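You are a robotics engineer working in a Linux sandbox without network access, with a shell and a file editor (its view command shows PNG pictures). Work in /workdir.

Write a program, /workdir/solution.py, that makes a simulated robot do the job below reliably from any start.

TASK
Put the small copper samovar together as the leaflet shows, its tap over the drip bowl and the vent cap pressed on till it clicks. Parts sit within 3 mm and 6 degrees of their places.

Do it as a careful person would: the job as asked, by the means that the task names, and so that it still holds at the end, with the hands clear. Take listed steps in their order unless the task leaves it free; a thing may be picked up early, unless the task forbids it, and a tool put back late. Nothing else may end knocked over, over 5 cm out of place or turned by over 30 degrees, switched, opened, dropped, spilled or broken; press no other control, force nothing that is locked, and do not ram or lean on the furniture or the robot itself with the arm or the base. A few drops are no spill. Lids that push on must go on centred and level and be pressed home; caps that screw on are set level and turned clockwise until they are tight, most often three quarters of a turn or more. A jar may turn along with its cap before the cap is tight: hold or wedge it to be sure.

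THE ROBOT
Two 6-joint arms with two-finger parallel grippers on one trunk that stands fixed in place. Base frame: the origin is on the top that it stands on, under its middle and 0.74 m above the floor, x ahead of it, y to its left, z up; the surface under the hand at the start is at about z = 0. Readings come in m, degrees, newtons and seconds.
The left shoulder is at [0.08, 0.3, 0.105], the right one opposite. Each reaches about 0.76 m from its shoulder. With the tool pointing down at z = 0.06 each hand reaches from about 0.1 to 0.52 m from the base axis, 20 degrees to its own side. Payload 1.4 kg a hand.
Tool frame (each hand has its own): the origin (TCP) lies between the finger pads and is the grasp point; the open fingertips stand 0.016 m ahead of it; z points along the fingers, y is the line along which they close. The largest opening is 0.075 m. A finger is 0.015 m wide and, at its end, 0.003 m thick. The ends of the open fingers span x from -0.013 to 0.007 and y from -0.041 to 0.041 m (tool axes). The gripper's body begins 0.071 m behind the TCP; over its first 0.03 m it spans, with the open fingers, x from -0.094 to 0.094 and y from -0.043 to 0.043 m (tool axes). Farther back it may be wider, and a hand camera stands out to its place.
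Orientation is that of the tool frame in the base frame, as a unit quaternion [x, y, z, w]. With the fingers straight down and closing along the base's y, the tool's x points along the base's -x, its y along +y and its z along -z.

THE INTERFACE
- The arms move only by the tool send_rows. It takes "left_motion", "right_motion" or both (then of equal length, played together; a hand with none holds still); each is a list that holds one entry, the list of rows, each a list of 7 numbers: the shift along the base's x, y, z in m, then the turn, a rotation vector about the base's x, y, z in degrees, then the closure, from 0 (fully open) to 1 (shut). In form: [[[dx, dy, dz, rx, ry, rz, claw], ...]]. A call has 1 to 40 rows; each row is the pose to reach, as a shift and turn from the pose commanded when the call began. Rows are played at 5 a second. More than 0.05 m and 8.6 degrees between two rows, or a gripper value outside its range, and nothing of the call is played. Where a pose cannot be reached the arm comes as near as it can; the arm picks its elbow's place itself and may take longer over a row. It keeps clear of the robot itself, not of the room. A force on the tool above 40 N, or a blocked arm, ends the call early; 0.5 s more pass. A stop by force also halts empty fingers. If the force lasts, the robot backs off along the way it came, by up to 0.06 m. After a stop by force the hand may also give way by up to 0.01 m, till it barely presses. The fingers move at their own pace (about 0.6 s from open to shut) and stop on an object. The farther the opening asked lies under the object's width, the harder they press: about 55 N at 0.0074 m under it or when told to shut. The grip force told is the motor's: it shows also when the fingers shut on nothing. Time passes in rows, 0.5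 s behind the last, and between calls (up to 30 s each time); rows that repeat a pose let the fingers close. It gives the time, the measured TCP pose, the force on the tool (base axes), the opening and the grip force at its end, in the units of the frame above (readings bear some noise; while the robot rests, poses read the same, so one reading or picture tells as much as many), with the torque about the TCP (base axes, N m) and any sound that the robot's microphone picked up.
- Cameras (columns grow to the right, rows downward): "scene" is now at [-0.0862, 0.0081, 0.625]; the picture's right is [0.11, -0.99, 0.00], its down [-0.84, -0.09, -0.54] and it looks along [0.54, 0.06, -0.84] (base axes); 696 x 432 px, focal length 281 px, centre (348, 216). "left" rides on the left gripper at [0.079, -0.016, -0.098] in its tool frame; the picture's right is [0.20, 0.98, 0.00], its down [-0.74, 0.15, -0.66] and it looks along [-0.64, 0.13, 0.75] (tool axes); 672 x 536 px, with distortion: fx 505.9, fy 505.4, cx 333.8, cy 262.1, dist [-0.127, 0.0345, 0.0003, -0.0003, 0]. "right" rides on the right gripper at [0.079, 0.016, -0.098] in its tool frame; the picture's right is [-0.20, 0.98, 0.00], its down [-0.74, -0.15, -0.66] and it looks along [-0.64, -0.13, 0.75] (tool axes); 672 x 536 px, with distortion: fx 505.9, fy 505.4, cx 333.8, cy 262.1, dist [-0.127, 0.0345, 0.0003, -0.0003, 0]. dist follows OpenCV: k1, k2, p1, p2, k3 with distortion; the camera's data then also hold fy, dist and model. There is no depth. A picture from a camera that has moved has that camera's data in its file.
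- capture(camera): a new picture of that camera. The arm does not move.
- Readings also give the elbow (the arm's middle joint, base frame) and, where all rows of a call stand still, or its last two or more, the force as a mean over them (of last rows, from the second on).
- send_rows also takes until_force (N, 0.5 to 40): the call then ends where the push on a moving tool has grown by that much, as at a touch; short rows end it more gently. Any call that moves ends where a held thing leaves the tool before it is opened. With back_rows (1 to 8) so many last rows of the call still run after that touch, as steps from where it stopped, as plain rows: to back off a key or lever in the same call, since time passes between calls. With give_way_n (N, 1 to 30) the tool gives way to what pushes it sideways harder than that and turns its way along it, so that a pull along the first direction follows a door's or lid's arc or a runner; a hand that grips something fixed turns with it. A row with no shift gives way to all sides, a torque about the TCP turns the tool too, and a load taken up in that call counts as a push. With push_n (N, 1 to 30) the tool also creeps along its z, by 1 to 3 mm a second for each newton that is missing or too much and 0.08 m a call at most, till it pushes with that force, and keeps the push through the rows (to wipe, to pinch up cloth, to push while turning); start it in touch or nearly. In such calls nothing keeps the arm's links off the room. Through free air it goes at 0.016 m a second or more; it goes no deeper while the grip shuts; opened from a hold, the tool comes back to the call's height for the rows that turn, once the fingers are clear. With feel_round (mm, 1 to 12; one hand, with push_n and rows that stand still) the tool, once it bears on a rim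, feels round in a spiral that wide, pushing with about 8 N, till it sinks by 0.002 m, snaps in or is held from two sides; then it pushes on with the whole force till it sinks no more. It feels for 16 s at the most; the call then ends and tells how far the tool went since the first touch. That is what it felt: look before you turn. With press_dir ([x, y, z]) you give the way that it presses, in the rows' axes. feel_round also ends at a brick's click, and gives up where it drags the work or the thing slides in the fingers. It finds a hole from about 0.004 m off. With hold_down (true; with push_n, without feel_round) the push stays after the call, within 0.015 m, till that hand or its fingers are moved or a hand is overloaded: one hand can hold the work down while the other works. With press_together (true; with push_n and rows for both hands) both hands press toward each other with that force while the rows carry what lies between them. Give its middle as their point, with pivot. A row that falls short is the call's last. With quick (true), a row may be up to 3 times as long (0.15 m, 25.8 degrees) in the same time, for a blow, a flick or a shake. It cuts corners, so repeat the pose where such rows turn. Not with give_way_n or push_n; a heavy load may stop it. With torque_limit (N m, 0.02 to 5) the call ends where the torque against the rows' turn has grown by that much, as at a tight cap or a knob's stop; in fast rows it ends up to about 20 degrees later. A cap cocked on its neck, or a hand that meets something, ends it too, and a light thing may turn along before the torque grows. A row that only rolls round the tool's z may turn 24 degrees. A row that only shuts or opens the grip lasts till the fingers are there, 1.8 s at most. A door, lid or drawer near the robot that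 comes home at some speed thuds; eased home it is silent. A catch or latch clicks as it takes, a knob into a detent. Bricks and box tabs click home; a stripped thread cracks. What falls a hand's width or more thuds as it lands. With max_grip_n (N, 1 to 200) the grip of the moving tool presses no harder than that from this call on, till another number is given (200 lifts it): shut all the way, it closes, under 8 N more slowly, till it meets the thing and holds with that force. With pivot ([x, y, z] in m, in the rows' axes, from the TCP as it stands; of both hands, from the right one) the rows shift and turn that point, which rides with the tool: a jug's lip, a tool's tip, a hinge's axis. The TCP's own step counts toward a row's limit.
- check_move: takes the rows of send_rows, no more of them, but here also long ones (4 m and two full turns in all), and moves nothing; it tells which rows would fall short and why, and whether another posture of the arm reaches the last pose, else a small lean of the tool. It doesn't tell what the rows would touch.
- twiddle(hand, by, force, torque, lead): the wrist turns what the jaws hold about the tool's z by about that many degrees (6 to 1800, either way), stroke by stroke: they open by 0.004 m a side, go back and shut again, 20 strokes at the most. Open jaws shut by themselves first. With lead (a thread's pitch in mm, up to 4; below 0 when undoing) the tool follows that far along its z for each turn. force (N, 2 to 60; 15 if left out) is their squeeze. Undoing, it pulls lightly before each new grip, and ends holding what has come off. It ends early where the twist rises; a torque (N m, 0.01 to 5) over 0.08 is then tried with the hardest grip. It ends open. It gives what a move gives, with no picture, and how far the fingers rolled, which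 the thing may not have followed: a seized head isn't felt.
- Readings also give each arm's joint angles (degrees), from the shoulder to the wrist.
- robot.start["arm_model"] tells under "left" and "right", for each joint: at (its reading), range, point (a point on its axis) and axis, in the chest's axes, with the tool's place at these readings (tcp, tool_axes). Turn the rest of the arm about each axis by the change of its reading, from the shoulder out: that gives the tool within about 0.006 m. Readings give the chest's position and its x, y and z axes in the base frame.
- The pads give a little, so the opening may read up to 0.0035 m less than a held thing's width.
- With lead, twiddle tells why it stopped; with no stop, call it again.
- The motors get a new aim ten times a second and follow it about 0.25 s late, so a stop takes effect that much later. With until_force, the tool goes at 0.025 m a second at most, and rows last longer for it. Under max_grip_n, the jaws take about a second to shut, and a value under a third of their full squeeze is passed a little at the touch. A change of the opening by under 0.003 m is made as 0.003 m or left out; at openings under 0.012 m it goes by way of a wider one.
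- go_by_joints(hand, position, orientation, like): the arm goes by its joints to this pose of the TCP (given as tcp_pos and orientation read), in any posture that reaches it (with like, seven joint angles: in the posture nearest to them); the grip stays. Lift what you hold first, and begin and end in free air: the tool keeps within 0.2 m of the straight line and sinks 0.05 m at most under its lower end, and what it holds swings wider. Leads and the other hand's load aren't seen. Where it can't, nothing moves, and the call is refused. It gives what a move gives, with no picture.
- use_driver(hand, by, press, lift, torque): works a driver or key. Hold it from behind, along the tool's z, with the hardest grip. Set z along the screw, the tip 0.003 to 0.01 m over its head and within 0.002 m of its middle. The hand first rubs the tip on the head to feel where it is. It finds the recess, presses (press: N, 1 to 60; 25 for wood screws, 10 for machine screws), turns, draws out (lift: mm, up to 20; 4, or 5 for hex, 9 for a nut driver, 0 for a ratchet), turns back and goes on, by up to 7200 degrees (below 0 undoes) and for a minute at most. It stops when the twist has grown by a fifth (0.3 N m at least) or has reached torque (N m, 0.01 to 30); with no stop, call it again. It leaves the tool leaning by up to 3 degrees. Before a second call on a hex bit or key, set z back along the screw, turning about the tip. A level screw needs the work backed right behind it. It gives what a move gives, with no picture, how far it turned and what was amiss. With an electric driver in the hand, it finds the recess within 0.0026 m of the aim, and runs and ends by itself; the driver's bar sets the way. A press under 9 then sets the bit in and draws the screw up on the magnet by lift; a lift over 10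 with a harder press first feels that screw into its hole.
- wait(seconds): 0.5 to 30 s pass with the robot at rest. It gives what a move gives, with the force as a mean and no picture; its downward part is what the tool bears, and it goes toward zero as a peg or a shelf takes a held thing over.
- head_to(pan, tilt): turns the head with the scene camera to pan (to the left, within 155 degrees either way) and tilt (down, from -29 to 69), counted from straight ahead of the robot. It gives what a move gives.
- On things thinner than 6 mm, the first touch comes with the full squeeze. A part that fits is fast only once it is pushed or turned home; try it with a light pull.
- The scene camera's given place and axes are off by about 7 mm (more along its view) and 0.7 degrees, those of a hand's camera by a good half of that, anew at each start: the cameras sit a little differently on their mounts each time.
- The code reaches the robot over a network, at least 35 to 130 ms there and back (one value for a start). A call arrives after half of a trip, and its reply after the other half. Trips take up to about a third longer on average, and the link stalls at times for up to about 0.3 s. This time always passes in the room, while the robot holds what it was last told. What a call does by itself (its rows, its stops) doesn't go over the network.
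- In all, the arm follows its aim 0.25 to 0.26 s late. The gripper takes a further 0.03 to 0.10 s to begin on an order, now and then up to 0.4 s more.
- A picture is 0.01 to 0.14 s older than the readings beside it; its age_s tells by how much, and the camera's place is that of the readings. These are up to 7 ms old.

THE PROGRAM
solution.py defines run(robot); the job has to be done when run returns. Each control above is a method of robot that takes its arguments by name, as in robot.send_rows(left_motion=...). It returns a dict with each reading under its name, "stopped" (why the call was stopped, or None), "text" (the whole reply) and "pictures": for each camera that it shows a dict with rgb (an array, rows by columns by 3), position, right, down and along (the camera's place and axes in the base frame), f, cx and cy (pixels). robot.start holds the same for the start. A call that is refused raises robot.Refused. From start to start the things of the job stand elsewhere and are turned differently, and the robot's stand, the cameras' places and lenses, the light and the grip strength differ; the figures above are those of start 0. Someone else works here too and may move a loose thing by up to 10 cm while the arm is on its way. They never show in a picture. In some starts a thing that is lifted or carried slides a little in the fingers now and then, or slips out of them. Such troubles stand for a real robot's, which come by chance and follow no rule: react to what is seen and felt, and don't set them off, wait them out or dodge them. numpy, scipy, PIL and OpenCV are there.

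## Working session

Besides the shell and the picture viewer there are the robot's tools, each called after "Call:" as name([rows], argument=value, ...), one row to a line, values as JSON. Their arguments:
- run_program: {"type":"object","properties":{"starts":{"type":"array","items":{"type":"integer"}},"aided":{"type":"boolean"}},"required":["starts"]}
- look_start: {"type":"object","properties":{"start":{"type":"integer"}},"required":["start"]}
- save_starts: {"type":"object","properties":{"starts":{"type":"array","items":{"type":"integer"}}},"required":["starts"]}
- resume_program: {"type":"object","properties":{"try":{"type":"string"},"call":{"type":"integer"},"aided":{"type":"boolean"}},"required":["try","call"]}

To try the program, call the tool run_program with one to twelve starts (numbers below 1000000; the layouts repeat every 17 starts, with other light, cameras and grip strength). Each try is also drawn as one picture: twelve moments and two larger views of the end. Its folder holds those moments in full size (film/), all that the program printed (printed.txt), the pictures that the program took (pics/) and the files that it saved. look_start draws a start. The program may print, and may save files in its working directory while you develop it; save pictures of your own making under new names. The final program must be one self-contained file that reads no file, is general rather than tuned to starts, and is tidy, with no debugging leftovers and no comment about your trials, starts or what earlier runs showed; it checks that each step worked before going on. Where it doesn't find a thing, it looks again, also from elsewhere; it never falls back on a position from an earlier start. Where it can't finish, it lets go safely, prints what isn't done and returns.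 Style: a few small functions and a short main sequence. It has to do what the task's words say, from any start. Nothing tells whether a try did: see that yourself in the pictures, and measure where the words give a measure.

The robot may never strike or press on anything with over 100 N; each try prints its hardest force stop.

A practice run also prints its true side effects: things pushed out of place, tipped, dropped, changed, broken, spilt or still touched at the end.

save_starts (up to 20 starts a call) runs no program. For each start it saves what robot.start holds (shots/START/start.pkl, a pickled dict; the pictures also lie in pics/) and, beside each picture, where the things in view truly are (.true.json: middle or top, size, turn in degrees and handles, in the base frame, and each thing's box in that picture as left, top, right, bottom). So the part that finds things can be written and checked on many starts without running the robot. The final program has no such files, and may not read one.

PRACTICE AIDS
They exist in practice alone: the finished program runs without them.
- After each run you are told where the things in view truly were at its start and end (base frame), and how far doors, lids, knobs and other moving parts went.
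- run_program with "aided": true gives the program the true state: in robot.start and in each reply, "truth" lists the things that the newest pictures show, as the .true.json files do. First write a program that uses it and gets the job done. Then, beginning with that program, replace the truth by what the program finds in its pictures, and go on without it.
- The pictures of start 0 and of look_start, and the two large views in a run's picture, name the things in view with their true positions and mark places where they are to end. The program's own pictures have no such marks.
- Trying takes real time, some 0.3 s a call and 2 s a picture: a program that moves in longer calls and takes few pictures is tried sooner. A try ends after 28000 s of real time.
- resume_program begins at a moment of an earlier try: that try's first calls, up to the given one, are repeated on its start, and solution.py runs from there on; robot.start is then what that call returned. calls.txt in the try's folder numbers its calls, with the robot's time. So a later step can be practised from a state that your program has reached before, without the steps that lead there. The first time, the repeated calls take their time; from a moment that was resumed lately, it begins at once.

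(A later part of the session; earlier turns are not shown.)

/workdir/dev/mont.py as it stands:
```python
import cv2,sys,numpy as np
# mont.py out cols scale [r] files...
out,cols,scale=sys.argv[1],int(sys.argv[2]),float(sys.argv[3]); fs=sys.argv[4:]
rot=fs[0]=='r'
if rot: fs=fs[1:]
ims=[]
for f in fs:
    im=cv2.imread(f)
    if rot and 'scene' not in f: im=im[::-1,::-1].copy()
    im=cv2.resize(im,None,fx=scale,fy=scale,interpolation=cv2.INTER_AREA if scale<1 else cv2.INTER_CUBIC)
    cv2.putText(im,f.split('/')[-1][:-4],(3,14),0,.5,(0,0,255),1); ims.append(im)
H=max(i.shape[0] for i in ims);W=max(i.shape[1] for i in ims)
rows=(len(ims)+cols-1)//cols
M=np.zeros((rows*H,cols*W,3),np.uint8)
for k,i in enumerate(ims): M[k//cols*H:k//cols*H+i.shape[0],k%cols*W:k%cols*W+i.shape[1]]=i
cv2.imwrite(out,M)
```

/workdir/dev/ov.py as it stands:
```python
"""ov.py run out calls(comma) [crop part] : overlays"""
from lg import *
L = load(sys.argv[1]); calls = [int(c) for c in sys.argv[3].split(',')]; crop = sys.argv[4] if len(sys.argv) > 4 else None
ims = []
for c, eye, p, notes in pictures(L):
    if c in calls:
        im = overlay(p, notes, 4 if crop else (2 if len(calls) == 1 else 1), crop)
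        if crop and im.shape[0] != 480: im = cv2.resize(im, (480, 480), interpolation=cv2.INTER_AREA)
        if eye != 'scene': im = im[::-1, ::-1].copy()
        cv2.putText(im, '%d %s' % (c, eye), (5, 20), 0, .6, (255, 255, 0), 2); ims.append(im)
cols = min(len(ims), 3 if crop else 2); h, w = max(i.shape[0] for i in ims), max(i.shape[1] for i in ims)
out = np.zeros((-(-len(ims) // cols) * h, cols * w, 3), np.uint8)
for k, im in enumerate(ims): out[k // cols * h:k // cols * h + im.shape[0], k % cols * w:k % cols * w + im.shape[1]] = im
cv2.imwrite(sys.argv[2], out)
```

```bash
cd /workdir; cat dev/shapefit.py dev/sf.sh dev/models.py; cd dev; OMP_NUM_THREADS=1 python3 lg.py 010_start6 all 235 345 | cut -c1-170
```

```text
from sv import *
from match import *
import models, sys
from models import *
def adj(T):
    R,p=T[:3,:3],T[:3,3]; A=np.zeros((6,6)); A[:3,:3]=A[3:,3:]=R; A[:3,3:]=np.cross(p,R.T).T
    return A
def prior(T0):
    A=adj(inv(T0)); return A@np.diag([.006]*3+[.05]*3)**2@A.T+np.diag([.001]*3+[.002,.002,.02])**2
def views(n):
    out=[]
    for k in S:
        for i,r in enumerate(S[k]):
            if r['name']==SHORT[n]:
                t=[t for t in r['things'] if t['name']==r['name']]
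                if t: out.append((f'{k}{i}',r['view'],inv(r['view'].T)@true_pose(t[0])))
    return out
def show(n,vs,Ts,sol,cols=4,size=400,tags=None):
    ims=[]
    for j,((k,v,_),T) in enumerate(zip(vs,Ts)):
        px=v.project(apply(T,outline(sol,inv(T)[:3,3],.003)[0])); lo,hi=px.min(0),px.max(0)
        h=max(hi-lo)/2+10; sc=max(1,int(size/2/h+.99))
        ims.append(crop(draw(v,[(sol,T,(0,0,255))],sc),(lo+hi)/2*sc,h*sc,size,k+(' %.2f'%tags[j] if tags else '')))
    tile(ims,cols)
def shape_step(n,p,vs,Ts,sigma,fixed=(),soft=1.):
    f=getattr(models,n); sol=f(p); names=[k for k in p if k not in fixed]
    alt=[f(Pm({**p,k:p[k]+.02})) for k in names]
    H=np.eye(len(names))/soft**2; g=np.zeros(len(names)); back=[]
    for (k,v,T0),T in zip(vs,Ts):
        eye=inv(T)[:3,3]; step=2*np.linalg.norm(eye)/v.f[0]
        P,D=samples(v,sol,T,(),2); X,px,nn=v.trace(T,P,D); off,w=v.snap(px,nn,sigma); w=w/sigma**2
        J=jac(v,T,X,nn); K=np.zeros((len(P),len(names)))
        from scipy.spatial import cKDTree
        for j,s2 in enumerate(alt):
            P2,D2=(np.vstack(x) for x in zip(*(s.edges(eye,step) for s in s2)))
            d,i=cKDTree(np.c_[P2,D2*.003]).query(np.c_[P,D*.003])
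            K[:,j]=np.where(d<1e-4,((v.project(apply(T,P2[i]))-px)*nn).sum(1)/.02,0)
        st=np.linalg.inv(prior(T0)); A=(J.T*w)@J+st; B=(J.T*w)@K; b=(J.T*w)@off-st@twist(inv(T0)@T)
        H+=(K.T*w)@K-B.T@np.linalg.solve(A,B); g+=(K.T*w)@off-B.T@np.linalg.solve(A,b); back.append((A,B,b))
    d=np.linalg.solve(H,g)
    for k,x in zip(names,d): p[k]+=x
    return [T@nudge(np.linalg.solve(A,b-B@d)) for T,(A,B,b) in zip(Ts,back)],dict(zip(names,np.sqrt(np.diag(np.linalg.inv(H)))))
if __name__=='__main__':
    n=sys.argv[1]; opt=dict(a.split('=') for a in sys.argv[2:])
    p=params(n); f=getattr(models,n); sol=f(p)
    for a in opt.get('set','').split(','):
        if a: p[a.split(':')[0]]=float(a.split(':')[1])
    sol=f(p)
    vs=[v for v in views(n) if v[0] not in opt.get('skip','').split(',')]
    if 'only' in opt: vs=[v for v in vs if v[0] in opt['only'].split(',')]
    fits=[locate(v,sol,T0,prior(T0),tries=6) for k,v,T0 in vs]; Ts=[f_[0] for f_ in fits]
    if 'fit' in opt:
        for sigma in [float(x) for x in opt['fit'].split(',') for _ in range(3)]:
            Ts,sd=shape_step(n,p,vs,Ts,sigma,opt.get('fix','').split(','),.3)
        sol=f(p); print(n,' '.join('%s=%.1f%s'%(k,p[k],'?' if sd.get(k,0)>.2 else '') for k in p))
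        json.dump(p,open(f'shape_{n}.json','w'))
        fits=[refine(v,sol,T,T0,np.linalg.inv(prior(T0)),sigmas=(1,1)) for (k,v,T0),T in zip(vs,Ts)]
    print(' '.join('%s:%.2f'%(v[0],f_[2]) for v,f_ in zip(vs,fits)))
    pickle.dump({v[0]:T for v,T in zip(vs,Ts)},open(f'poses_{n}.pkl','wb'))
    sh=[i for i,v in enumerate(vs) if 'show' not in opt or v[0] in opt['show'].split(',')]
    show(n,[vs[i] for i in sh],[Ts[i] for i in sh],sol,int(opt.get('cols',4)),int(opt.get('size',380)),[fits[i][2] for i in sh])
#!/bin/bash
# sf.sh name opts...  -> pics/s_name.png
export OMP_NUM_THREADS=1 OPENBLAS_NUM_THREADS=1
OUT=../pics/s_$1.png python3 shapefit.py "$@"
from geo import *
class Pm(dict):
    """records the parameters that a model reads"""
    def __call__(s, name, v): return s.setdefault(name, float(v))
def path(pts, r): return [rod(a, b, r) for a, b in zip(pts, pts[1:])]
def foot(p):
    t=4; x=-108; w=26
    return [Lathe([(0,0),(62,0),(62,t),(p('r1',50),t),(p('r1b',48),p('z1',8),1),(p('r2',36),p('z2',16),0),(p('r3',31),p('z3',24),0),(p('r3',31),p('z4',40),0),(p('r5',33),44),(p('r6',26),44,1),(p('r7',24.5),p('z7',42.3),1),(p('r7',24.5),p('z8',22)),(0,p('z8',22))]),
            Lathe([(0,0),(34,0),(34,t),(p('b1',20.5),t),(p('b1',20.5),p('bz',10)),(p('b2',19),p('bz',10)),(p('b3',17.5),p('bz3',8.5)),(p('b3',17.5),t),(0,t)],(x,0,0)),
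            Block([(a,b,c) for a in (-50,-85) for b in (-w,w) for c in (0,t+.8)],False)]
def grate(p):
    return [Lathe([(0,0),(23,0),(23,p('t',4)),(p('r',6.5),p('t',4)),(p('r',6.5),p('z',20)),(p('r2',4),23),(0,23)])]
def bowl(p):
    return [Lathe([(0,0),(p('r0',18),0),(p('r0',18),p('z0',6)),(p('r',27),p('z1',12)),(p('r',27),26),(p('ri',24.5),26),(p('ri',24.5),p('z2',15)),(0,p('z3',10))])]
def tank(p):
    x=-p('tx',85); zt=p('tz',48); hy=p('hy',79); hz=p('hz',80); hw=p('hw',18)
    out=[Lathe([(0,0),(p('r0',22),0),(p('r0',22),p('z0',8)),(p('r1',40),p('z1',18),0),(p('r2',53),p('z2',35),0),(p('r3',58),p('z3',55),0),(p('r3',58),p('z4',80)),(p('r5',60),p('z4',80)),(p('r5',60),p('z5',88)),(p('r6',56.5),p('z5',88)),(p('r6',56.5),50),(40,25),(p('rc',19),25),(p('rc',19),p('zc',126)),(p('rc2',17.5),128),(p('rc3',16),128),(p('rc3',16),60),(0,60)]),
         Lathe([(0,p('t0',25)),(p('t1',5),p('t0',25)),(p('tr',9),p('t2',30)),(p('tr',9),zt),(p('ti',5.5),zt),(p('ti',5.5),32),(0,32)],(x,0,0))]
    out+=[rod((-50,0,p('pz',40)),(x+6,0,p('pz',40)),p('pr',5))]
    out+=path([(x-6,0,p('s0',36)),(-p('s1',102),0,p('s2',35)),(-p('s3',107),0,p('s4',29)),(-p('s3',107),0,p('s5',18))],p('sr',3.8))
    for g in (1,-1):
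        out+=[Lathe([(0,-hw),(p('hr',6),-hw),(p('hr',6),hw),(0,hw)],(0,g*hy,hz),(1,0,0))]
        for e in (1,-1): out+=path([(e*p('ax',15),g*55,p('az',62)),(e*p('ax',15),g*p('ay',74),p('az2',63)),(e*p('ax',15),g*hy,hz-4)],p('ar',2.3))
    return out
def key(p):
    r=p('hr',15); c=p('hc',30); t=p('ht',2.7); a=np.arange(7)*2*np.pi/7
    return [Lathe([(0,0),(p('r0',3),0),(p('r',4.2),p('z0',2)),(p('r',4.2),p('z1',14)),(p('rc',9),p('z1',14)),(p('rc',9),p('z2',16.5)),(3,p('z3',19)),(0,p('z3',19))]),
            Block([(x,r*np.sin(b),c+p('hv',14)*np.cos(b)) for x in (-t,t) for b in a])]
def lid(p):
    knob=[(0,8),(p('k0',4),8),(p('k0',4),p('kz0',12),0),(p('k1',7),p('kz1',22)),(p('k2',3),27),(0,27)]
    return [Lathe([(p('ri',20),p('zt',23)),(p('ri',20),0),(p('r0',55),0),(p('r0',55),p('z0',5)),(60,p('z0',5)),(60,p('z1',7.5)),(p('rc',25),p('z2',11)),(p('rc',25),p('zt',23)),(p('ri',20),p('zt',23)),(p('ri',20),0)]),
            Lathe(knob,(0,p('ky',44),0)),Lathe(knob,(0,-p('ky',44),0)),
            Lathe([(0,8),(p('vr',3.5),8),(p('vr',3.5),p('vz',17)),(0,p('vz',17))],(p('vx',42),0,0))]
def cap(p):
    return [Lathe([(0,0),(p('r',8),0),(p('r',8),p('z',14)),(p('r2',3),18),(0,18)])]
def crown(p):
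    return [Lathe([(p('ri',17),p('zl',29)),(p('ri',17),p('zi',18)),(p('rb',21),p('zi',18)),(p('rb',21),0),(p('r0',26),0),(p('r0',26),p('z0',19),0),(p('r',30),p('z1',25)),(p('r',30),36),(p('r2',24.5),36),(p('r3',22.5),p('z3',34)),(p('r3',22.5),p('zl',29)),(p('ri',17),p('zl',29)),(p('ri',17),p('zi',18))])]
def pot(p):
    out=[Lathe([(0,0),(p('r0',20),0),(p('r0',20),p('z0',8)),(p('r1',27),p('z1',11),0),(p('r2',35),p('z2',20),1),(p('r3',37),p('z3',29),1),(p('r4',33),p('z4',38),0),(p('rn',22.5),p('z5',46)),(p('rn',22.5),p('z6',52),1),(p('rn',22.5),p('z7',55),1),(p('rn',22.5),56),(p('ri',19),56),(p('ri2',18),p('zi',54),0),(p('ri2',18),p('zi2',46)),(30,30),(0,12)])]
    out+=path([(0,33,p('s0',23)),(0,p('s1',46),p('s2',27)),(0,p('s3',54),p('s4',43)),(0,p('s5',61),p('s6',50))],p('sr',4))
    out+=path([(0,-28,p('h0',43)),(0,-p('h1',50),p('h2',47)),(0,-p('h3',60),p('h4',42)),(0,-p('h5',62),p('h6',31)),(0,-p('h7',54),p('h8',21)),(0,-33,p('h9',19))],p('hr',4))
    return out
def infuser(p):
    return [Lathe([(0,0),(p('r0',15.5),0),(p('r',17),p('z0',2)),(p('r',17),p('z1',31)),(23,p('z1',31)),(23,39),(p('r2',16),39),(p('ri',15),p('z2',38)),(p('ri',15),p('z3',3)),(0,p('z3',3))])]
def top(p):
    return [Lathe([(0,0),(p('r0',13),0),(p('r0',13),p('z0',6)),(23,p('z0',6)),(23,p('z1',8)),(p('k0',6),p('z2',12)),(p('k1',7),p('z3',22)),(p('k2',4),26),(0,26)])]
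MAKE={'samovar foot':foot,'iron grate':grate,'brass drip bowl':bowl,'copper samovar tank':tank,'brass tap key':key,'copper samovar lid':lid,'brass vent cap':cap,'brass crown':crown,'small white teapot':pot,'steel tea infuser':infuser,'small teapot lid':top}
SHORT={v.__name__:k for k,v in MAKE.items()}
OFFSET={'samovar foot':(-40,0),'copper samovar tank':(-25.5,0),'small white teapot':(0,0)}
def true_pose(t):
    R=rz(t['yaw']+90)
    p=np.array(t['centre'])-R@np.r_[OFFSET.get(t['name'],(0,0)),0]*MM; p[2]=t['foot_top_z'][0]
    return pose(p,R)
def params(n):
    try: return Pm(json.load(open(f'/workdir/dev/shape_{n}.json')))
    except FileNotFoundError: return Pm()
def model(n): return globals()[n](params(n))
235  play r tool [410.8 -369.5 89.0] lag [-2.5 -0.2 -0.8] [0.2 0.7 0.1] F [4.9 -1.6 0.5] open 73.8 
236  see r crown  ok 0.64 inn [-1.6 1.7 2.0] [-3.1 -0.8 -0.0] sd [1.0 2.2 0.9]  est-true [-0.8 -1.4 -1.1]
237  play r tool [428.2 -366.6 61.1] lag [-2.2 1.1 1.0] [0.3 0.5 0.5] F [-0.9 -0.3 2.7] open 73.8 
238  see r crown  ok 0.68 inn [-0.1 1.2 -0.4] [-0.2 0.3 -0.0] sd [0.6 0.4 0.5]  est-true [-0.9 -0.4 -0.2]
239  play r tool [437.0 -369.8 40.2] lag [-2.7 0.8 -0.8] [0.1 0.5 0.5] F [-3.4 -0.3 -0.5] open 73.8 
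240  play r tool [440.9 -370.8 35.1] lag [-3.1 0.6 -0.7] [0.1 0.8 0.4] F [-5.8 1.1 -0.2] open 73.8 
241  play r tool [441.9 -370.8 35.4] lag [-2.1 0.6 -0.4] [0.1 0.6 0.5] F [-6.7 0.8 0.2] open 59.8 
241 >take right
242  play r tool [444.2 -371.4 92.3] lag [0.2 0.1 -3.6] [-0.0 0.3 0.3] F [1.0 -0.7 -3.9] open 59.8 load [450.5 -373.3 56.8] tilt 0.4
243  see r crown HELD ok 0.74 inn [0.9 -0.3 1.0] [0.1 -0.0 -0.1] sd [0.8 0.5 0.5]  
243 >put crown
244  play r tool [395.2 3.2 226.9] lag [1.3 -0.5 1.1] [0.2 -0.3 -0.5] F [-7.6 -5.3 -6.6] open 59.8 load [400.5 8.5 192.4] tilt 0.3
245  play r tool [395.2 3.1 226.8] lag [1.3 -0.6 1.0] [0.2 -0.3 -0.5] F [-4.6 -2.2 -2.9] open 59.8 load [400.5 8.4 192.3] tilt 0.3
246  see r crown HELD ok 0.65 inn [-0.0 0.0 0.0] [0.1 0.1 -0.1] sd [0.3 0.2 0.2]  
246 >line_up crown
247  play r tool [391.1 1.8 216.5] lag [-1.5 -2.4 -2.6] [-0.9 0.8 -0.7] F [6.2 5.2 4.9] open 59.8 load [395.5 6.3 181.7] tilt 1.5
248  see r crown HELD ok 0.69 inn [-0.0 0.0 0.0] [0.1 0.0 -0.1] sd [0.3 0.1 0.2]  
248  see r tank  ok 0.54 inn [-0.5 -2.2 2.5] [-1.2 -0.8 -1.2] sd [0.8 0.8 0.6] MOVED est-true [-1.1 -3.0 5.5]
249  play r tool [391.1 3.7 214.5] lag [-2.2 -2.7 -4.2] [-0.9 0.8 0.2] F [6.2 5.2 2.9] open 59.8 load [396.2 8.9 179.9] tilt 0.0
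250  play r tool [392.5 4.6 211.6] lag [-1.5 -2.2 -3.5] [-0.9 0.7 0.1] F [7.4 5.6 4.6] open 59.8 load [397.7 9.8 177.1] tilt 0.1
251  play r tool [391.4 3.6 210.8] lag [-1.9 -2.4 -3.7] [-0.9 0.7 0.1] F [7.0 5.9 4.0] open 59.8 load [396.6 8.9 176.3] tilt 0.1
251 >lower crown
252  play r tool [391.2 3.9 203.6] lag [-2.1 -2.2 -2.9] [-0.9 0.7 0.3] F [6.2 4.5 3.4] open 59.8 load [396.4 9.1 169.1] tilt 0.2
253  play r tool [393.1 5.2 195.6] lag [-0.3 -0.9 -2.9] [-0.6 0.3 0.2] F [6.4 5.8 4.3] open 59.8 load [398.4 10.6 161.2] tilt 0.6
254  play r tool [392.7 5.7 188.1] lag [-0.7 -0.4 -2.4] [-0.5 0.2 0.2] F [7.9 5.6 3.1] open 59.8 load [398.1 11.1 153.7] tilt 0.8
255  play r tool [392.9 5.7 184.4] lag [-0.5 -0.4 -2.9] [-0.5 0.2 0.2] F [8.6 5.9 3.7] open 59.8 load [398.3 11.1 149.9] tilt 0.8
255 >retreat right
256  play r tool [393.1 5.4 183.5] lag [-0.3 -0.7 -3.8] [-0.6 0.3 0.3] F [0.6 0.3 0.2] open 69.7 load [398.5 10.8 149.0] tilt 0.6
257  play r tool [373.4 -16.5 241.4] lag [3.0 1.0 -1.9] [-0.1 -0.3 -0.2] F [-0.1 0.3 -3.5] open 69.7 
258  see r crown  ok 0.67 inn [0.1 -1.7 -0.6] [0.7 0.4 0.2] sd [1.1 1.1 2.0]  est-true [-0.3 0.0 0.6]
259 >pick teapot
260  play r tool [288.6 -189.4 116.6] lag [-4.0 -0.4 -1.6] [-0.4 0.9 1.0] F [1.6 2.9 1.8] open 60.9 
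261  play r tool [290.2 -188.7 117.0] lag [-2.4 0.3 -1.2] [-0.2 0.7 0.7] F [1.7 2.2 2.4] open 60.9 
262  see r teapot  ok 0.56 inn [3.4 -5.6 -0.7] [-0.5 -0.5 -0.7] sd [0.8 1.0 0.7] MOVED est-true [-0.0 -1.9 -1.0]
263  play r tool [318.2 -200.5 90.2] lag [-2.4 -0.9 -0.7] [-0.1 0.4 -0.5] F [-0.4 0.2 2.4] open 60.9 
264  see r teapot  ok 0.51 inn [-0.7 0.7 -0.3] [-0.2 -0.2 -0.0] sd [0.5 0.5 0.4]  est-true [-0.9 -1.3 -0.3]
265  play r tool [330.5 -203.3 75.6] lag [-2.0 -1.9 0.4] [-0.2 0.0 -0.5] F [-1.4 0.8 2.9] open 60.9 
266  play r tool [335.4 -204.2 68.7] lag [-1.6 -2.4 0.7] [-0.2 0.0 -0.5] F [-0.7 0.2 2.5] open 60.9 
267  play r tool [335.9 -204.1 68.5] lag [-1.1 -2.3 0.5] [-0.3 -0.1 -0.4] F [-1.5 1.2 4.9] open 44.9 
267 >take right
268  play r tool [337.2 -202.1 119.6] lag [0.1 -0.2 -2.5] [-0.1 0.1 -0.1] F [1.4 -0.3 -5.5] open 44.9 load [345.0 -204.1 56.9] tilt 0.1
269  see r teapot HELD ok 0.41 inn [1.1 -0.1 0.7] [0.2 -0.2 -0.2] sd [1.1 0.8 0.5]  
269 >put teapot
270  play r tool [394.0 2.0 270.4] lag [1.0 -0.8 0.6] [0.2 -0.1 -0.9] F [-5.4 -5.3 -7.2] open 44.9 load [400.3 8.5 208.4] tilt 0.2
271  play r tool [393.3 1.5 269.9] lag [0.3 -1.3 0.1] [0.0 0.1 -0.8] F [-4.3 -4.4 -8.0] open 44.9 load [399.5 7.8 207.9] tilt 0.1
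272  see r teapot HELD ok 0.39 inn [-0.4 -0.0 0.1] [-0.1 0.2 -0.1] sd [0.2 0.2 0.1]  
272 >line_up teapot
273  play r tool [390.9 0.5 259.6] lag [-1.9 -3.5 -4.3] [-1.0 1.2 -0.9] F [4.6 3.5 4.1] open 44.9 load [395.7 5.6 197.4] tilt 1.6
274  see r teapot HELD ok 0.38 inn [-0.1 -0.1 0.0] [-0.1 0.1 -0.1] sd [0.2 0.1 0.1]  
274  see r crown  ok 0.56 inn [1.6 1.3 -2.6] [-0.1 -0.2 0.0] sd [0.8 0.8 0.6]  est-true [-1.2 -0.1 3.6]
275  play r tool [392.6 3.3 255.6] lag [-2.1 -3.6 -6.2] [-1.3 1.5 -0.8] F [6.1 5.2 5.0] open 44.9 load [398.2 9.4 193.6] tilt 0.5
276  play r tool [393.7 4.5 253.7] lag [-1.5 -2.9 -5.1] [-1.2 1.4 -0.8] F [5.5 3.9 4.7] open 44.9 load [399.5 10.6 191.7] tilt 0.4
277  play r tool [392.5 3.7 252.0] lag [-2.0 -2.9 -5.6] [-1.2 1.4 -0.8] F [5.5 5.9 4.7] open 44.9 load [398.3 9.9 190.0] tilt 0.4
278  play r tool [392.5 3.8 252.1] lag [-2.6 -2.8 -5.5] [-1.2 1.4 -0.8] F [6.4 5.5 3.9] open 44.9 load [398.3 10.0 190.1] tilt 0.4
279  play r tool [393.0 3.8 252.1] lag [-2.6 -2.6 -5.5] [-1.1 1.3 -0.9] F [4.1 3.1 3.3] open 44.9 load [398.9 10.0 190.1] tilt 0.2
279 >lower teapot
280  play r tool [393.9 3.4 243.8] lag [-1.7 -3.0 -5.8] [-1.1 1.3 -0.9] F [5.6 5.4 4.4] open 44.9 load [399.7 9.6 181.8] tilt 0.2
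281  play r tool [394.1 3.4 241.2] lag [-1.5 -3.1 -4.1] [-0.9 1.1 -0.8] F [5.8 4.3 4.4] open 44.9 load [400.1 9.8 179.3] tilt 0.0
282  play r tool [394.7 4.9 240.7] lag [-0.9 -1.6 -2.9] [-0.7 0.8 -0.8] F [4.6 3.7 6.2] open 44.9 load [401.1 11.6 178.8] tilt 0.5
283  play r tool [394.7 4.8 240.7] lag [-1.0 -1.7 -1.7] [-0.6 0.8 -0.7] F [4.9 3.4 5.1] open 44.9 load [401.1 11.6 178.8] tilt 0.5
283 >retreat right
284  play r tool [394.9 4.9 239.4] lag [-0.8 -1.6 -3.0] [-0.5 0.7 -0.8] F [1.1 0.9 -0.9] open 56.8 load [401.4 11.7 177.5] tilt 0.6
285  play r tool [369.4 -22.7 291.1] lag [2.9 1.7 -0.3] [0.4 -0.3 -0.6] F [-1.0 0.1 -4.0] open 56.8 
286  see r teapot  ok 0.52 inn [-0.3 -1.2 0.3] [0.1 0.0 -0.2] sd [1.1 1.1 2.0]  est-true [1.2 1.0 1.8]
287 >pick infuser
289  play r tool [122.2 -646.1 236.2] lag [1.3 -1.2 -0.6] [-0.2 -0.2 0.6] F [0.9 -0.2 -0.9] open 56.8 
291  play l tool [136.5 -47.8 95.3] lag [-1.7 1.4 -0.0] [0.7 -0.2 -0.2] F [0.6 0.7 2.5] open 60.2 
292  play l tool [136.6 -48.1 95.5] lag [-1.6 1.1 0.2] [0.6 -0.1 -0.3] F [-0.2 0.4 2.1] open 60.2 
293  see l infuser  ok 0.60 inn [0.7 -0.9 -0.0] [-0.1 0.1 0.0] sd [0.7 0.7 0.6]  est-true [-2.6 -0.4 -0.1]
293  see l teapot lid  ok 0.69 inn [-0.7 -1.2 -0.5] [-0.2 0.0 -0.0] sd [0.8 1.2 0.4]  est-true [-1.4 -0.1 -0.1]
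294  play l tool [145.9 -70.2 65.4] lag [-0.1 3.2 -1.5] [1.0 -0.1 -0.0] F [-2.5 4.0 -0.6] open 60.2 
295  see l infuser  ok 0.66 inn [0.6 -0.1 -0.0] [-0.1 0.3 -0.0] sd [0.4 0.5 0.4]  est-true [-2.5 -0.3 -0.0]
296  play l tool [147.7 -83.5 50.9] lag [-0.3 4.4 -2.2] [0.8 -0.2 0.4] F [-0.8 5.5 -1.1] open 60.2 
297  play l tool [149.5 -90.3 45.3] lag [-0.1 3.6 -2.4] [0.7 -0.2 0.3] F [-1.6 5.9 -0.2] open 60.2 
298  play l tool [150.0 -91.7 46.6] lag [0.5 2.3 -1.1] [0.5 -0.3 0.3] F [-1.6 1.1 1.5] open 43.5 
298 >take left
299  play l tool [150.3 -94.3 105.1] lag [0.8 -0.2 -2.6] [-0.1 -0.4 0.3] F [-0.5 -0.2 -4.5] open 43.5 load [152.2 -101.3 58.5] tilt 0.6
300  see l infuser HELD ok 0.69 inn [-0.1 -0.7 0.9] [-0.3 0.3 -0.1] sd [0.6 0.9 0.5]  
300 >put infuser
301  play l tool [399.2 16.1 302.2] lag [2.8 0.7 1.4] [-0.4 -0.5 0.5] F [-6.4 3.7 -8.0] open 43.2 load [405.0 10.9 256.5] tilt 0.7
302  play l tool [398.8 16.4 301.9] lag [2.4 1.0 1.1] [-0.2 -0.3 0.5] F [-6.3 4.9 -7.5] open 43.2 load [404.4 11.3 256.2] tilt 0.4
303  see l infuser HELD ok 0.62 inn [-0.2 1.2 -0.2] [2.0 0.3 0.1] sd [0.2 0.4 0.2]  
303 >line_up infuser
304  play l tool [393.3 18.2 289.3] lag [-0.7 3.5 -4.6] [0.8 1.0 0.7] F [6.5 -5.7 6.8] open 43.2 load [397.6 13.9 243.3] tilt 1.6
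305  see l infuser HELD ok 0.62 inn [-0.2 0.7 -0.1] [1.1 0.2 -0.0] sd [0.2 0.3 0.2]  
305  see l teapot  ok 0.65 inn [-2.4 1.4 -2.8] [-1.3 0.6 -0.4] sd [0.9 0.9 0.6] MOVED est-true [-1.3 -0.8 0.7]
306  play l tool [393.1 15.0 286.7] lag [-1.5 3.7 -4.3] [0.7 0.9 0.5] F [6.1 -5.5 5.6] open 43.2 load [398.4 9.8 240.9] tilt 0.0
307  play l tool [394.3 13.9 281.5] lag [-1.0 2.8 -4.3] [0.8 1.0 0.4] F [4.8 -5.5 5.4] open 43.2 load [399.6 8.7 235.7] tilt 0.1
308  play l tool [394.0 14.3 281.1] lag [-0.9 2.3 -4.5] [0.8 0.9 0.4] F [5.9 -5.0 6.0] open 43.2 load [399.4 9.1 235.4] tilt 0.0
309  play l tool [394.0 14.4 281.2] lag [-0.8 1.9 -4.4] [0.8 0.9 0.4] F [5.2 -4.9 7.0] open 43.2 load [399.4 9.2 235.5] tilt 0.0
309 >lower infuser
310  play l tool [393.5 14.7 273.8] lag [-1.2 2.2 -3.8] [0.8 0.9 0.4] F [6.4 -4.3 5.6] open 43.2 load [398.9 9.4 228.1] tilt 0.0
311  play l tool [393.1 14.8 266.0] lag [-1.6 2.3 -3.7] [0.8 0.9 0.4] F [5.4 -4.2 6.0] open 43.2 load [398.5 9.6 220.2] tilt 0.0
312  play l tool [393.6 15.0 257.1] lag [-1.1 2.5 -4.5] [0.7 0.9 0.5] F [6.1 -4.6 4.9] open 43.2 load [399.0 9.7 211.4] tilt 0.0
313  play l tool [393.5 14.9 249.8] lag [-1.3 2.4 -3.8] [0.6 0.8 0.4] F [5.6 -3.3 5.3] open 43.2 load [398.9 9.6 204.1] tilt 0.2
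314  play l tool [394.0 14.2 248.8] lag [-0.8 1.8 -1.3] [0.3 0.4 0.5] F [4.0 -2.3 6.4] open 43.2 load [399.8 8.6 203.2] tilt 0.7
314 >retreat left
315  play l tool [394.2 14.2 247.7] lag [-0.6 1.8 -2.4] [0.3 0.5 0.3] F [3.6 -3.0 4.5] open 56.4 load [399.9 8.6 202.1] tilt 0.6
316  play l tool [365.0 41.3 297.6] lag [1.5 -1.4 -0.7] [-0.3 -0.4 0.5] F [-1.5 1.1 -5.4] open 56.4 
317  see l infuser  ok 0.72 inn [0.1 1.2 -0.2] [0.8 0.2 0.0] sd [1.1 1.2 2.1]  est-true [-2.3 -0.7 -0.3]
318 >pick teapot lid
319  play l tool [127.3 -151.0 77.1] lag [-1.3 2.9 -0.3] [0.7 0.4 -0.9] F [-0.8 0.6 3.3] open 27.2 
320  play l tool [127.1 -151.9 77.6] lag [-1.4 2.1 0.3] [0.4 0.3 -0.8] F [0.1 -0.7 2.5] open 27.2 
321  see l teapot lid  ok 0.77 inn [1.2 0.2 1.1] [-0.2 0.1 0.0] sd [0.7 0.9 0.6]  est-true [-1.1 0.2 -0.0]
322  play l tool [133.6 -175.6 46.7] lag [-2.8 3.1 -2.0] [1.0 0.2 -0.9] F [-0.1 7.4 -0.4] open 27.2 
323  see l teapot lid  ok 0.67 inn [0.3 -0.0 0.6] [-0.1 0.1 0.0] sd [0.4 0.6 0.4]  est-true [-1.0 0.2 -0.0]
324  play l tool [139.3 -189.3 34.1] lag [-1.8 3.0 -1.6] [0.5 0.2 -0.5] F [-1.2 7.1 -0.1] open 27.2 
325  play l tool [139.6 -193.7 27.7] lag [-1.8 3.3 -1.5] [0.6 0.3 -0.4] F [-0.8 6.2 -0.3] open 27.2 
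326  play l tool [139.4 -194.8 28.4] lag [-2.0 2.3 -0.8] [0.4 0.1 -0.5] F [-1.2 6.5 -0.6] open 12.6 
326 >take left
327  play l tool [139.8 -199.0 86.9] lag [-1.7 -1.9 -2.2] [-0.2 0.1 -0.5] F [1.5 -5.4 -1.7] open 12.6 load [142.0 -207.4 58.6] tilt 0.6
328  see l teapot lid HELD ok 0.47 inn [-0.1 -0.6 0.5] [-0.1 0.2 -0.1] sd [0.4 0.7 0.5]  
328 >put teapot lid
329  play l tool [394.0 15.5 290.4] lag [1.1 0.0 1.0] [-0.3 -0.6 0.5] F [-6.0 4.4 -8.2] open 12.6 load [400.7 9.2 262.6] tilt 0.7
330  play l tool [393.9 15.5 290.4] lag [1.0 0.0 1.0] [-0.3 -0.6 0.5] F [-4.8 3.4 -6.1] open 12.6 load [400.6 9.2 262.6] tilt 0.7
331  see l teapot lid HELD ok 0.51 inn [-0.0 0.0 0.0] [0.2 -0.0 0.1] sd [0.2 0.4 0.2]  
331  see l infuser  ok 0.75 inn [0.8 0.1 -0.2] [0.1 0.0 -0.0] sd [0.8 0.9 0.6]  est-true [-2.5 -0.5 0.4]
331 >line_up teapot lid
332  play l tool [390.6 17.9 278.6] lag [-1.6 2.0 -4.0] [0.9 0.7 0.8] F [6.0 -5.5 6.4] open 12.6 load [396.4 12.2 250.5] tilt 1.6
333  see l teapot lid HELD ok 0.42 inn [-0.1 0.3 0.0] [0.2 0.4 0.2] sd [0.2 0.3 0.1]  
333  see l infuser  ok 0.72 inn [0.1 -0.2 1.0] [-0.1 0.1 0.0] sd [0.3 0.5 0.4]  est-true [-2.4 -0.6 0.7]
334  play l tool [393.3 16.7 277.3] lag [-1.6 3.1 -4.3] [0.8 1.0 0.7] F [5.4 -5.1 5.6] open 12.6 load [399.5 10.4 249.4] tilt 0.2
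335  play l tool [393.6 15.7 272.9] lag [-1.4 3.0 -4.1] [0.7 1.0 0.5] F [5.1 -4.0 4.0] open 12.6 load [399.8 9.3 245.0] tilt 0.3
335 >lower teapot lid
336  play l tool [393.1 15.2 263.9] lag [-1.9 2.5 -5.1] [0.8 1.1 0.4] F [5.6 -4.2 5.9] open 12.6 load [399.2 8.9 236.0] tilt 0.4
337  play l tool [393.0 15.1 263.6] lag [-2.0 2.5 -3.1] [0.7 0.9 0.3] F [3.9 -3.0 6.7] open 12.6 load [399.2 8.7 235.7] tilt 0.4
338  play l tool [393.4 15.6 263.4] lag [-1.6 3.0 -1.4] [0.6 0.7 0.5] F [2.9 -2.8 8.1] open 12.6 load [399.8 9.2 235.5] tilt 0.3
338 >retreat left
339  play l tool [393.3 14.8 262.8] lag [-1.8 2.2 -1.9] [0.5 0.6 0.4] F [1.9 -2.5 4.3] open 23.5 load [399.6 8.4 235.0] tilt 0.5
340  play l tool [367.8 41.3 311.2] lag [3.2 -1.2 -2.4] [-0.1 -0.2 0.7] F [-0.6 -1.5 -2.4] open 23.5 
341  see l teapot lid  ok 0.68 inn [1.4 0.2 0.9] [0.4 -0.1 0.0] sd [1.1 1.1 2.0]  est-true [-2.5 0.2 0.9]
344  play l tool [119.5 644.3 234.8] lag [1.3 2.2 0.1] [0.4 0.1 -0.5] F [-0.2 2.6 2.2] open 23.5 
```

```bash
cd /workdir/dev; OMP_NUM_THREADS=1 python3 ov.py 010_start6 /tmp/a.png 262,264,269,274,286,305 "teapot"; OMP_NUM_THREADS=1 python3 ov.py 010_start6 /tmp/b.png 99,106,118,132,161,248 "tank"
```

```text
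(no output)
```

View /tmp/a.png

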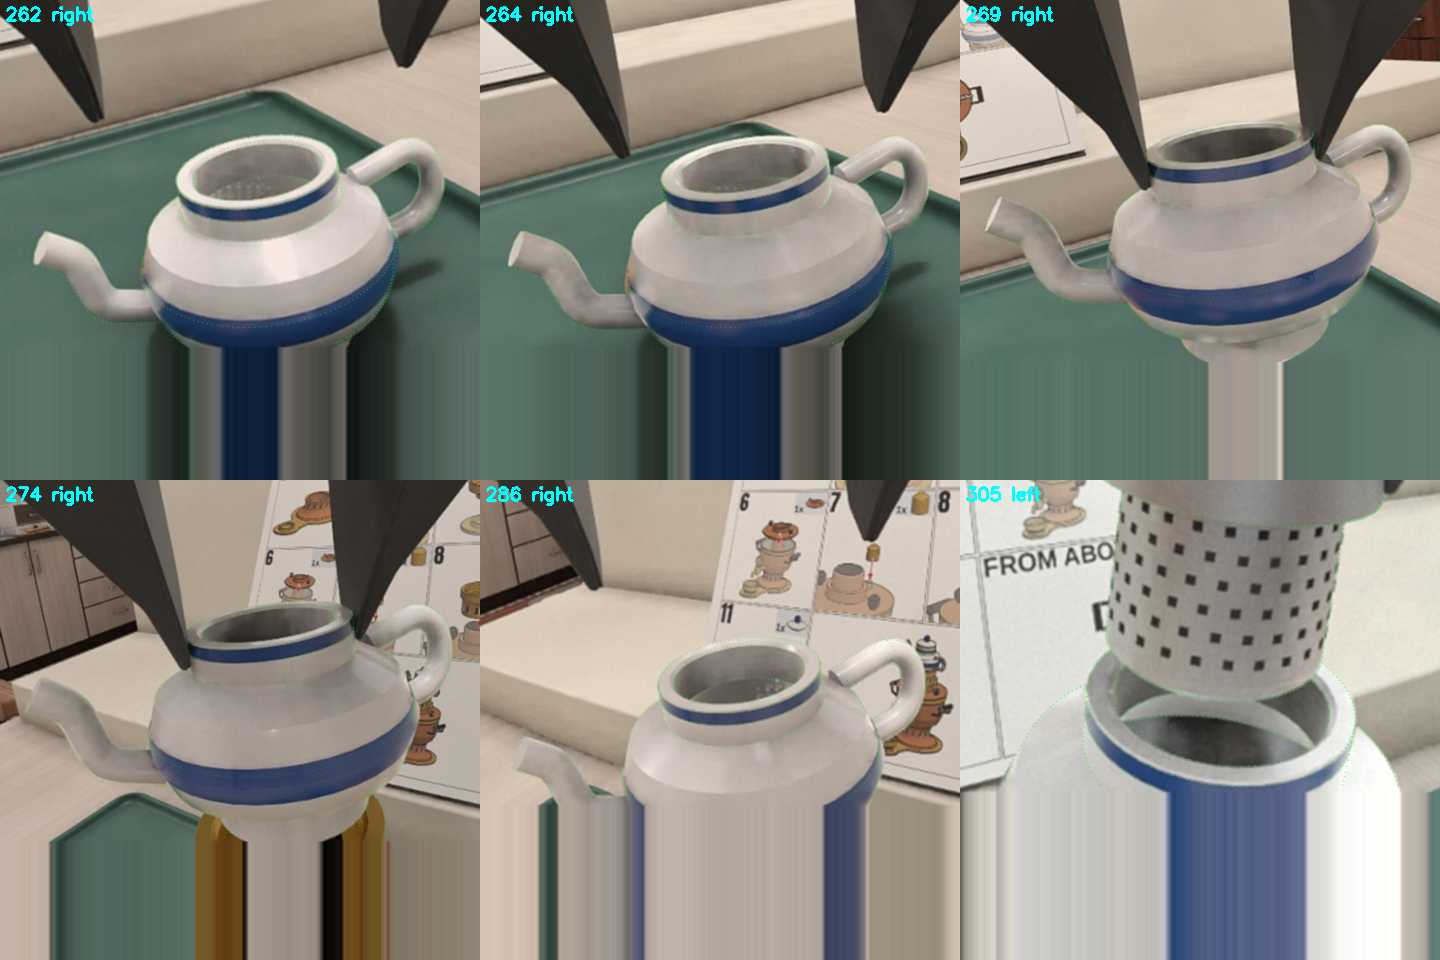

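View /tmp/b.png

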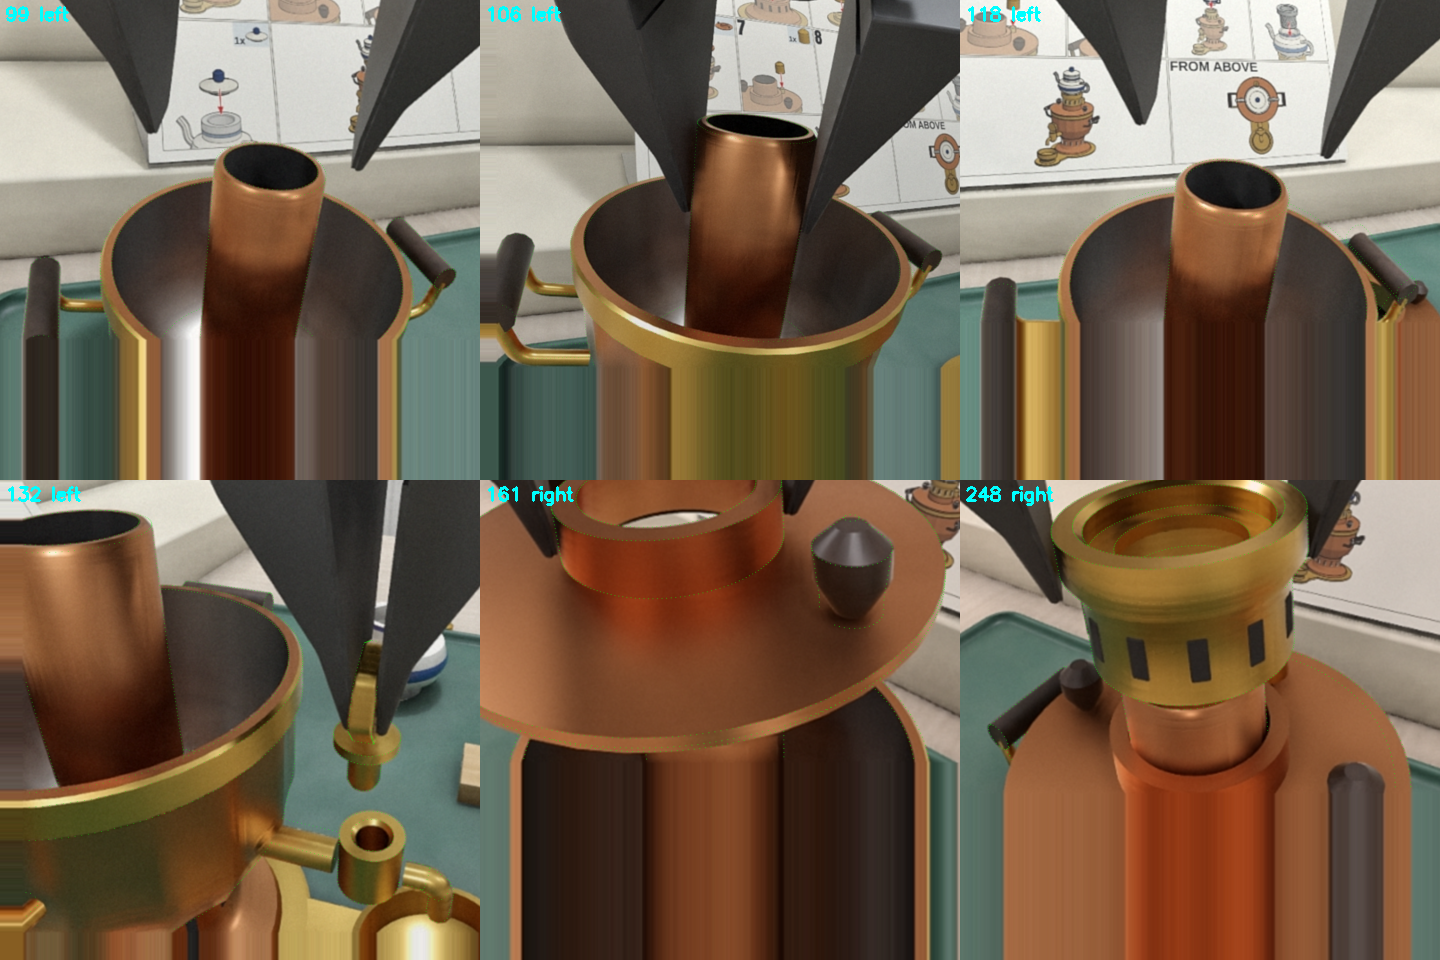

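```bash
cd /workdir; cat > solution.py <<'EOF'
import numpy as np
def run(robot):
    print([k for k in robot.start])
    def T(r):
        for t in r.get('truth') or []:
            if any(k in t['name'] for k in ('tank', 'cap', 'samovar lid', 'foot')): print('    ', t['name'], t['centre'], t['tilt'], t['foot_top_z'])
    for i in range(12):
        r = robot.send_rows(left_motion=[[[0, 0, -.002, 0, 0, 0, 1]] * 2])
        print(i, r['left_tcp_pos'], r['left_contact_force'], r['left_opening'], r['stopped'], r.get('sound'))
        if i % 3 == 2: T(robot.capture(camera='left'))
        if 'click' in r['text']: print(r['text']); T(robot.capture(camera='left')); break
EOF
```

```text
(no output)
```

Call:
resume_program(try="010_start6", call=227, aided=true)

```text
start 6: the program ran to its end; ended at 355 s after 16 calls; force stops 0; side effects: sv tank is still touched; sv vent is still touched; picture: runs/011_start6/film.png
truly, at the start (base frame, m): iron grate middle [0.264, 0.246, 0.018], turned 110.0 degrees; brass drip bowl middle [0.376, 0.358, 0.013], turned -64.0 degrees; copper samovar tank middle [0.429, 0.2, 0.07], turned -90.0 degrees; brass tap key middle [0.102, 0.005, 0.022], turned -64.0 degrees; copper samovar lid middle [0.46, -0.13, 0.02], turned -90.0 degrees; brass crown middle [0.449, -0.372, 0.018], turned -142.0 degrees; small white teapot middle [0.345, -0.205, 0.034], turned -90.0 degrees; steel tea infuser middle [0.154, -0.098, 0.02], turned -151.0 degrees; small teapot lid middle [0.143, -0.203, 0.013], turned 165.0 degrees; brass vent cap middle [0.317, -0.308, 0.009], turned 112.0 degrees; samovar foot middle [0.36, 0.01, 0.028], turned -90.0 degrees; green tray middle [0.38, 0.01, 0.01], turned -90.0 degrees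; samovar leaflet middle [0.686, 0.016, 0.193], turned -89.0 degrees
truly, at the end (base frame, m): brass drip bowl middle [0.292, 0.011, 0.027], turned -153.0 degrees; copper samovar tank middle [0.378, 0.008, 0.107], turned -90.0 degrees; brass tap key middle [0.32, 0.008, 0.1], turned -90.0 degrees; copper samovar lid middle [0.408, 0.007, 0.139], turned -89.0 degrees; brass crown middle [0.449, -0.372, 0.018], turned -142.0 degrees; small white teapot middle [0.345, -0.205, 0.034], turned -90.0 degrees; steel tea infuser middle [0.154, -0.098, 0.02], turned -151.0 degrees; small teapot lid middle [0.143, -0.203, 0.013], turned 165.0 degrees; samovar foot middle [0.36, 0.01, 0.028], turned -90.0 degrees; green tray middle [0.38, 0.01, 0.01], turned -90.0 degrees; samovar leaflet middle [0.686, 0.016, 0.193], turned -89.0 degrees
['stopped', 'text', 'clock', 'left_tcp_pos', 'left_orientation', 'left_contact_force', 'left_torque', 'left_opening', 'left_gripper_force', 'left_joint angles', 'left_elbow', 'right_tcp_pos', 'right_orientation', 'right_contact_force', 'right_torque', 'right_opening', 'right_gripper_force', 'right_joint angles', 'right_elbow', "left joints allow a turn about the tool's z of", 'chest position', 'chest axes', 'head pan, tilt', 'truth', 'pictures', 'arm_model']
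0 [0.436, 0.0065, 0.161] [3.5, -4.2, 9.2] 0.0143 None None
1 [0.4378, 0.0062, 0.1603] [2.5, -3.2, 8.6] 0.0143 None None
2 [0.44, 0.0052, 0.1595] [0.9, -2.8, 7.7] 0.0143 None None
     copper samovar tank [0.377, 0.009, 0.107] 3 [0.037, 0.177]
     copper samovar lid [0.405, 0.007, 0.139] 3 [0.121, 0.157]
     brass vent cap [0.448, 0.008, 0.144] 3 [0.134, 0.153]
     samovar foot [0.36, 0.01, 0.028] 0 [0.006, 0.05]
3 [0.441, 0.0053, 0.1591] [3.1, -2.9, 10.9] 0.0143 None None
4 [0.442, 0.0051, 0.1586] [0.9, -2.4, 12.5] 0.0143 None None
5 [0.4418, 0.0051, 0.1583] [1.1, -0.8, 14.2] 0.0143 None None
     copper samovar tank [0.378, 0.009, 0.107] 4 [0.036, 0.178]
     copper samovar lid [0.407, 0.007, 0.139] 4 [0.121, 0.157]
     brass vent cap [0.45, 0.008, 0.143] 4 [0.134, 0.153]
     samovar foot [0.36, 0.01, 0.028] 0 [0.006, 0.05]
6 [0.4422, 0.0053, 0.1575] [-0.4, -0.7, 15.4] 0.0143 None None
7 [0.4419, 0.0054, 0.1572] [-1.2, -1.3, 17.6] 0.0143 None None
8 [0.4417, 0.0057, 0.1569] [-2.1, 0.4, 18.5] 0.0143 None None
     copper samovar tank [0.378, 0.009, 0.107] 3 [0.037, 0.177]
     copper samovar lid [0.407, 0.007, 0.139] 3 [0.121, 0.157]
     brass vent cap [0.45, 0.008, 0.143] 4 [0.134, 0.153]
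     samovar foot [0.36, 0.01, 0.028] 0 [0.006, 0.05]
9 [0.4415, 0.0059, 0.1564] [-1.9, 0.6, 21.1] 0.0143 None None
10 [0.4415, 0.0055, 0.1559] [-4.6, 0.5, 22.1] 0.0143 None None
11 [0.4424, 0.0053, 0.1549] [-4.5, 1.7, 22.8] 0.0143 None None
     copper samovar tank [0.378, 0.008, 0.107] 4 [0.036, 0.178]
     copper samovar lid [0.408, 0.007, 0.139] 4 [0.121, 0.157]
     brass vent cap [0.451, 0.008, 0.143] 2 [0.134, 0.153]
     samovar foot [0.36, 0.01, 0.028] 0 [0.006, 0.05]
```

```bash
cd /workdir; ls runs/011_start6 runs/011_start6/pics | head -30; python3 dev/mont.py /tmp/a.png 2 1 r $(ls runs/011_start6/pics/*left.png | tail -4)
```

```text
runs/011_start6:
calls.txt
film
film.png
pics
printed.txt
solution.py

runs/011_start6/pics:
268_left.json
268_left.png
273_left.json
273_left.png
277_left.json
277_left.png
281_left.json
281_left.png
```

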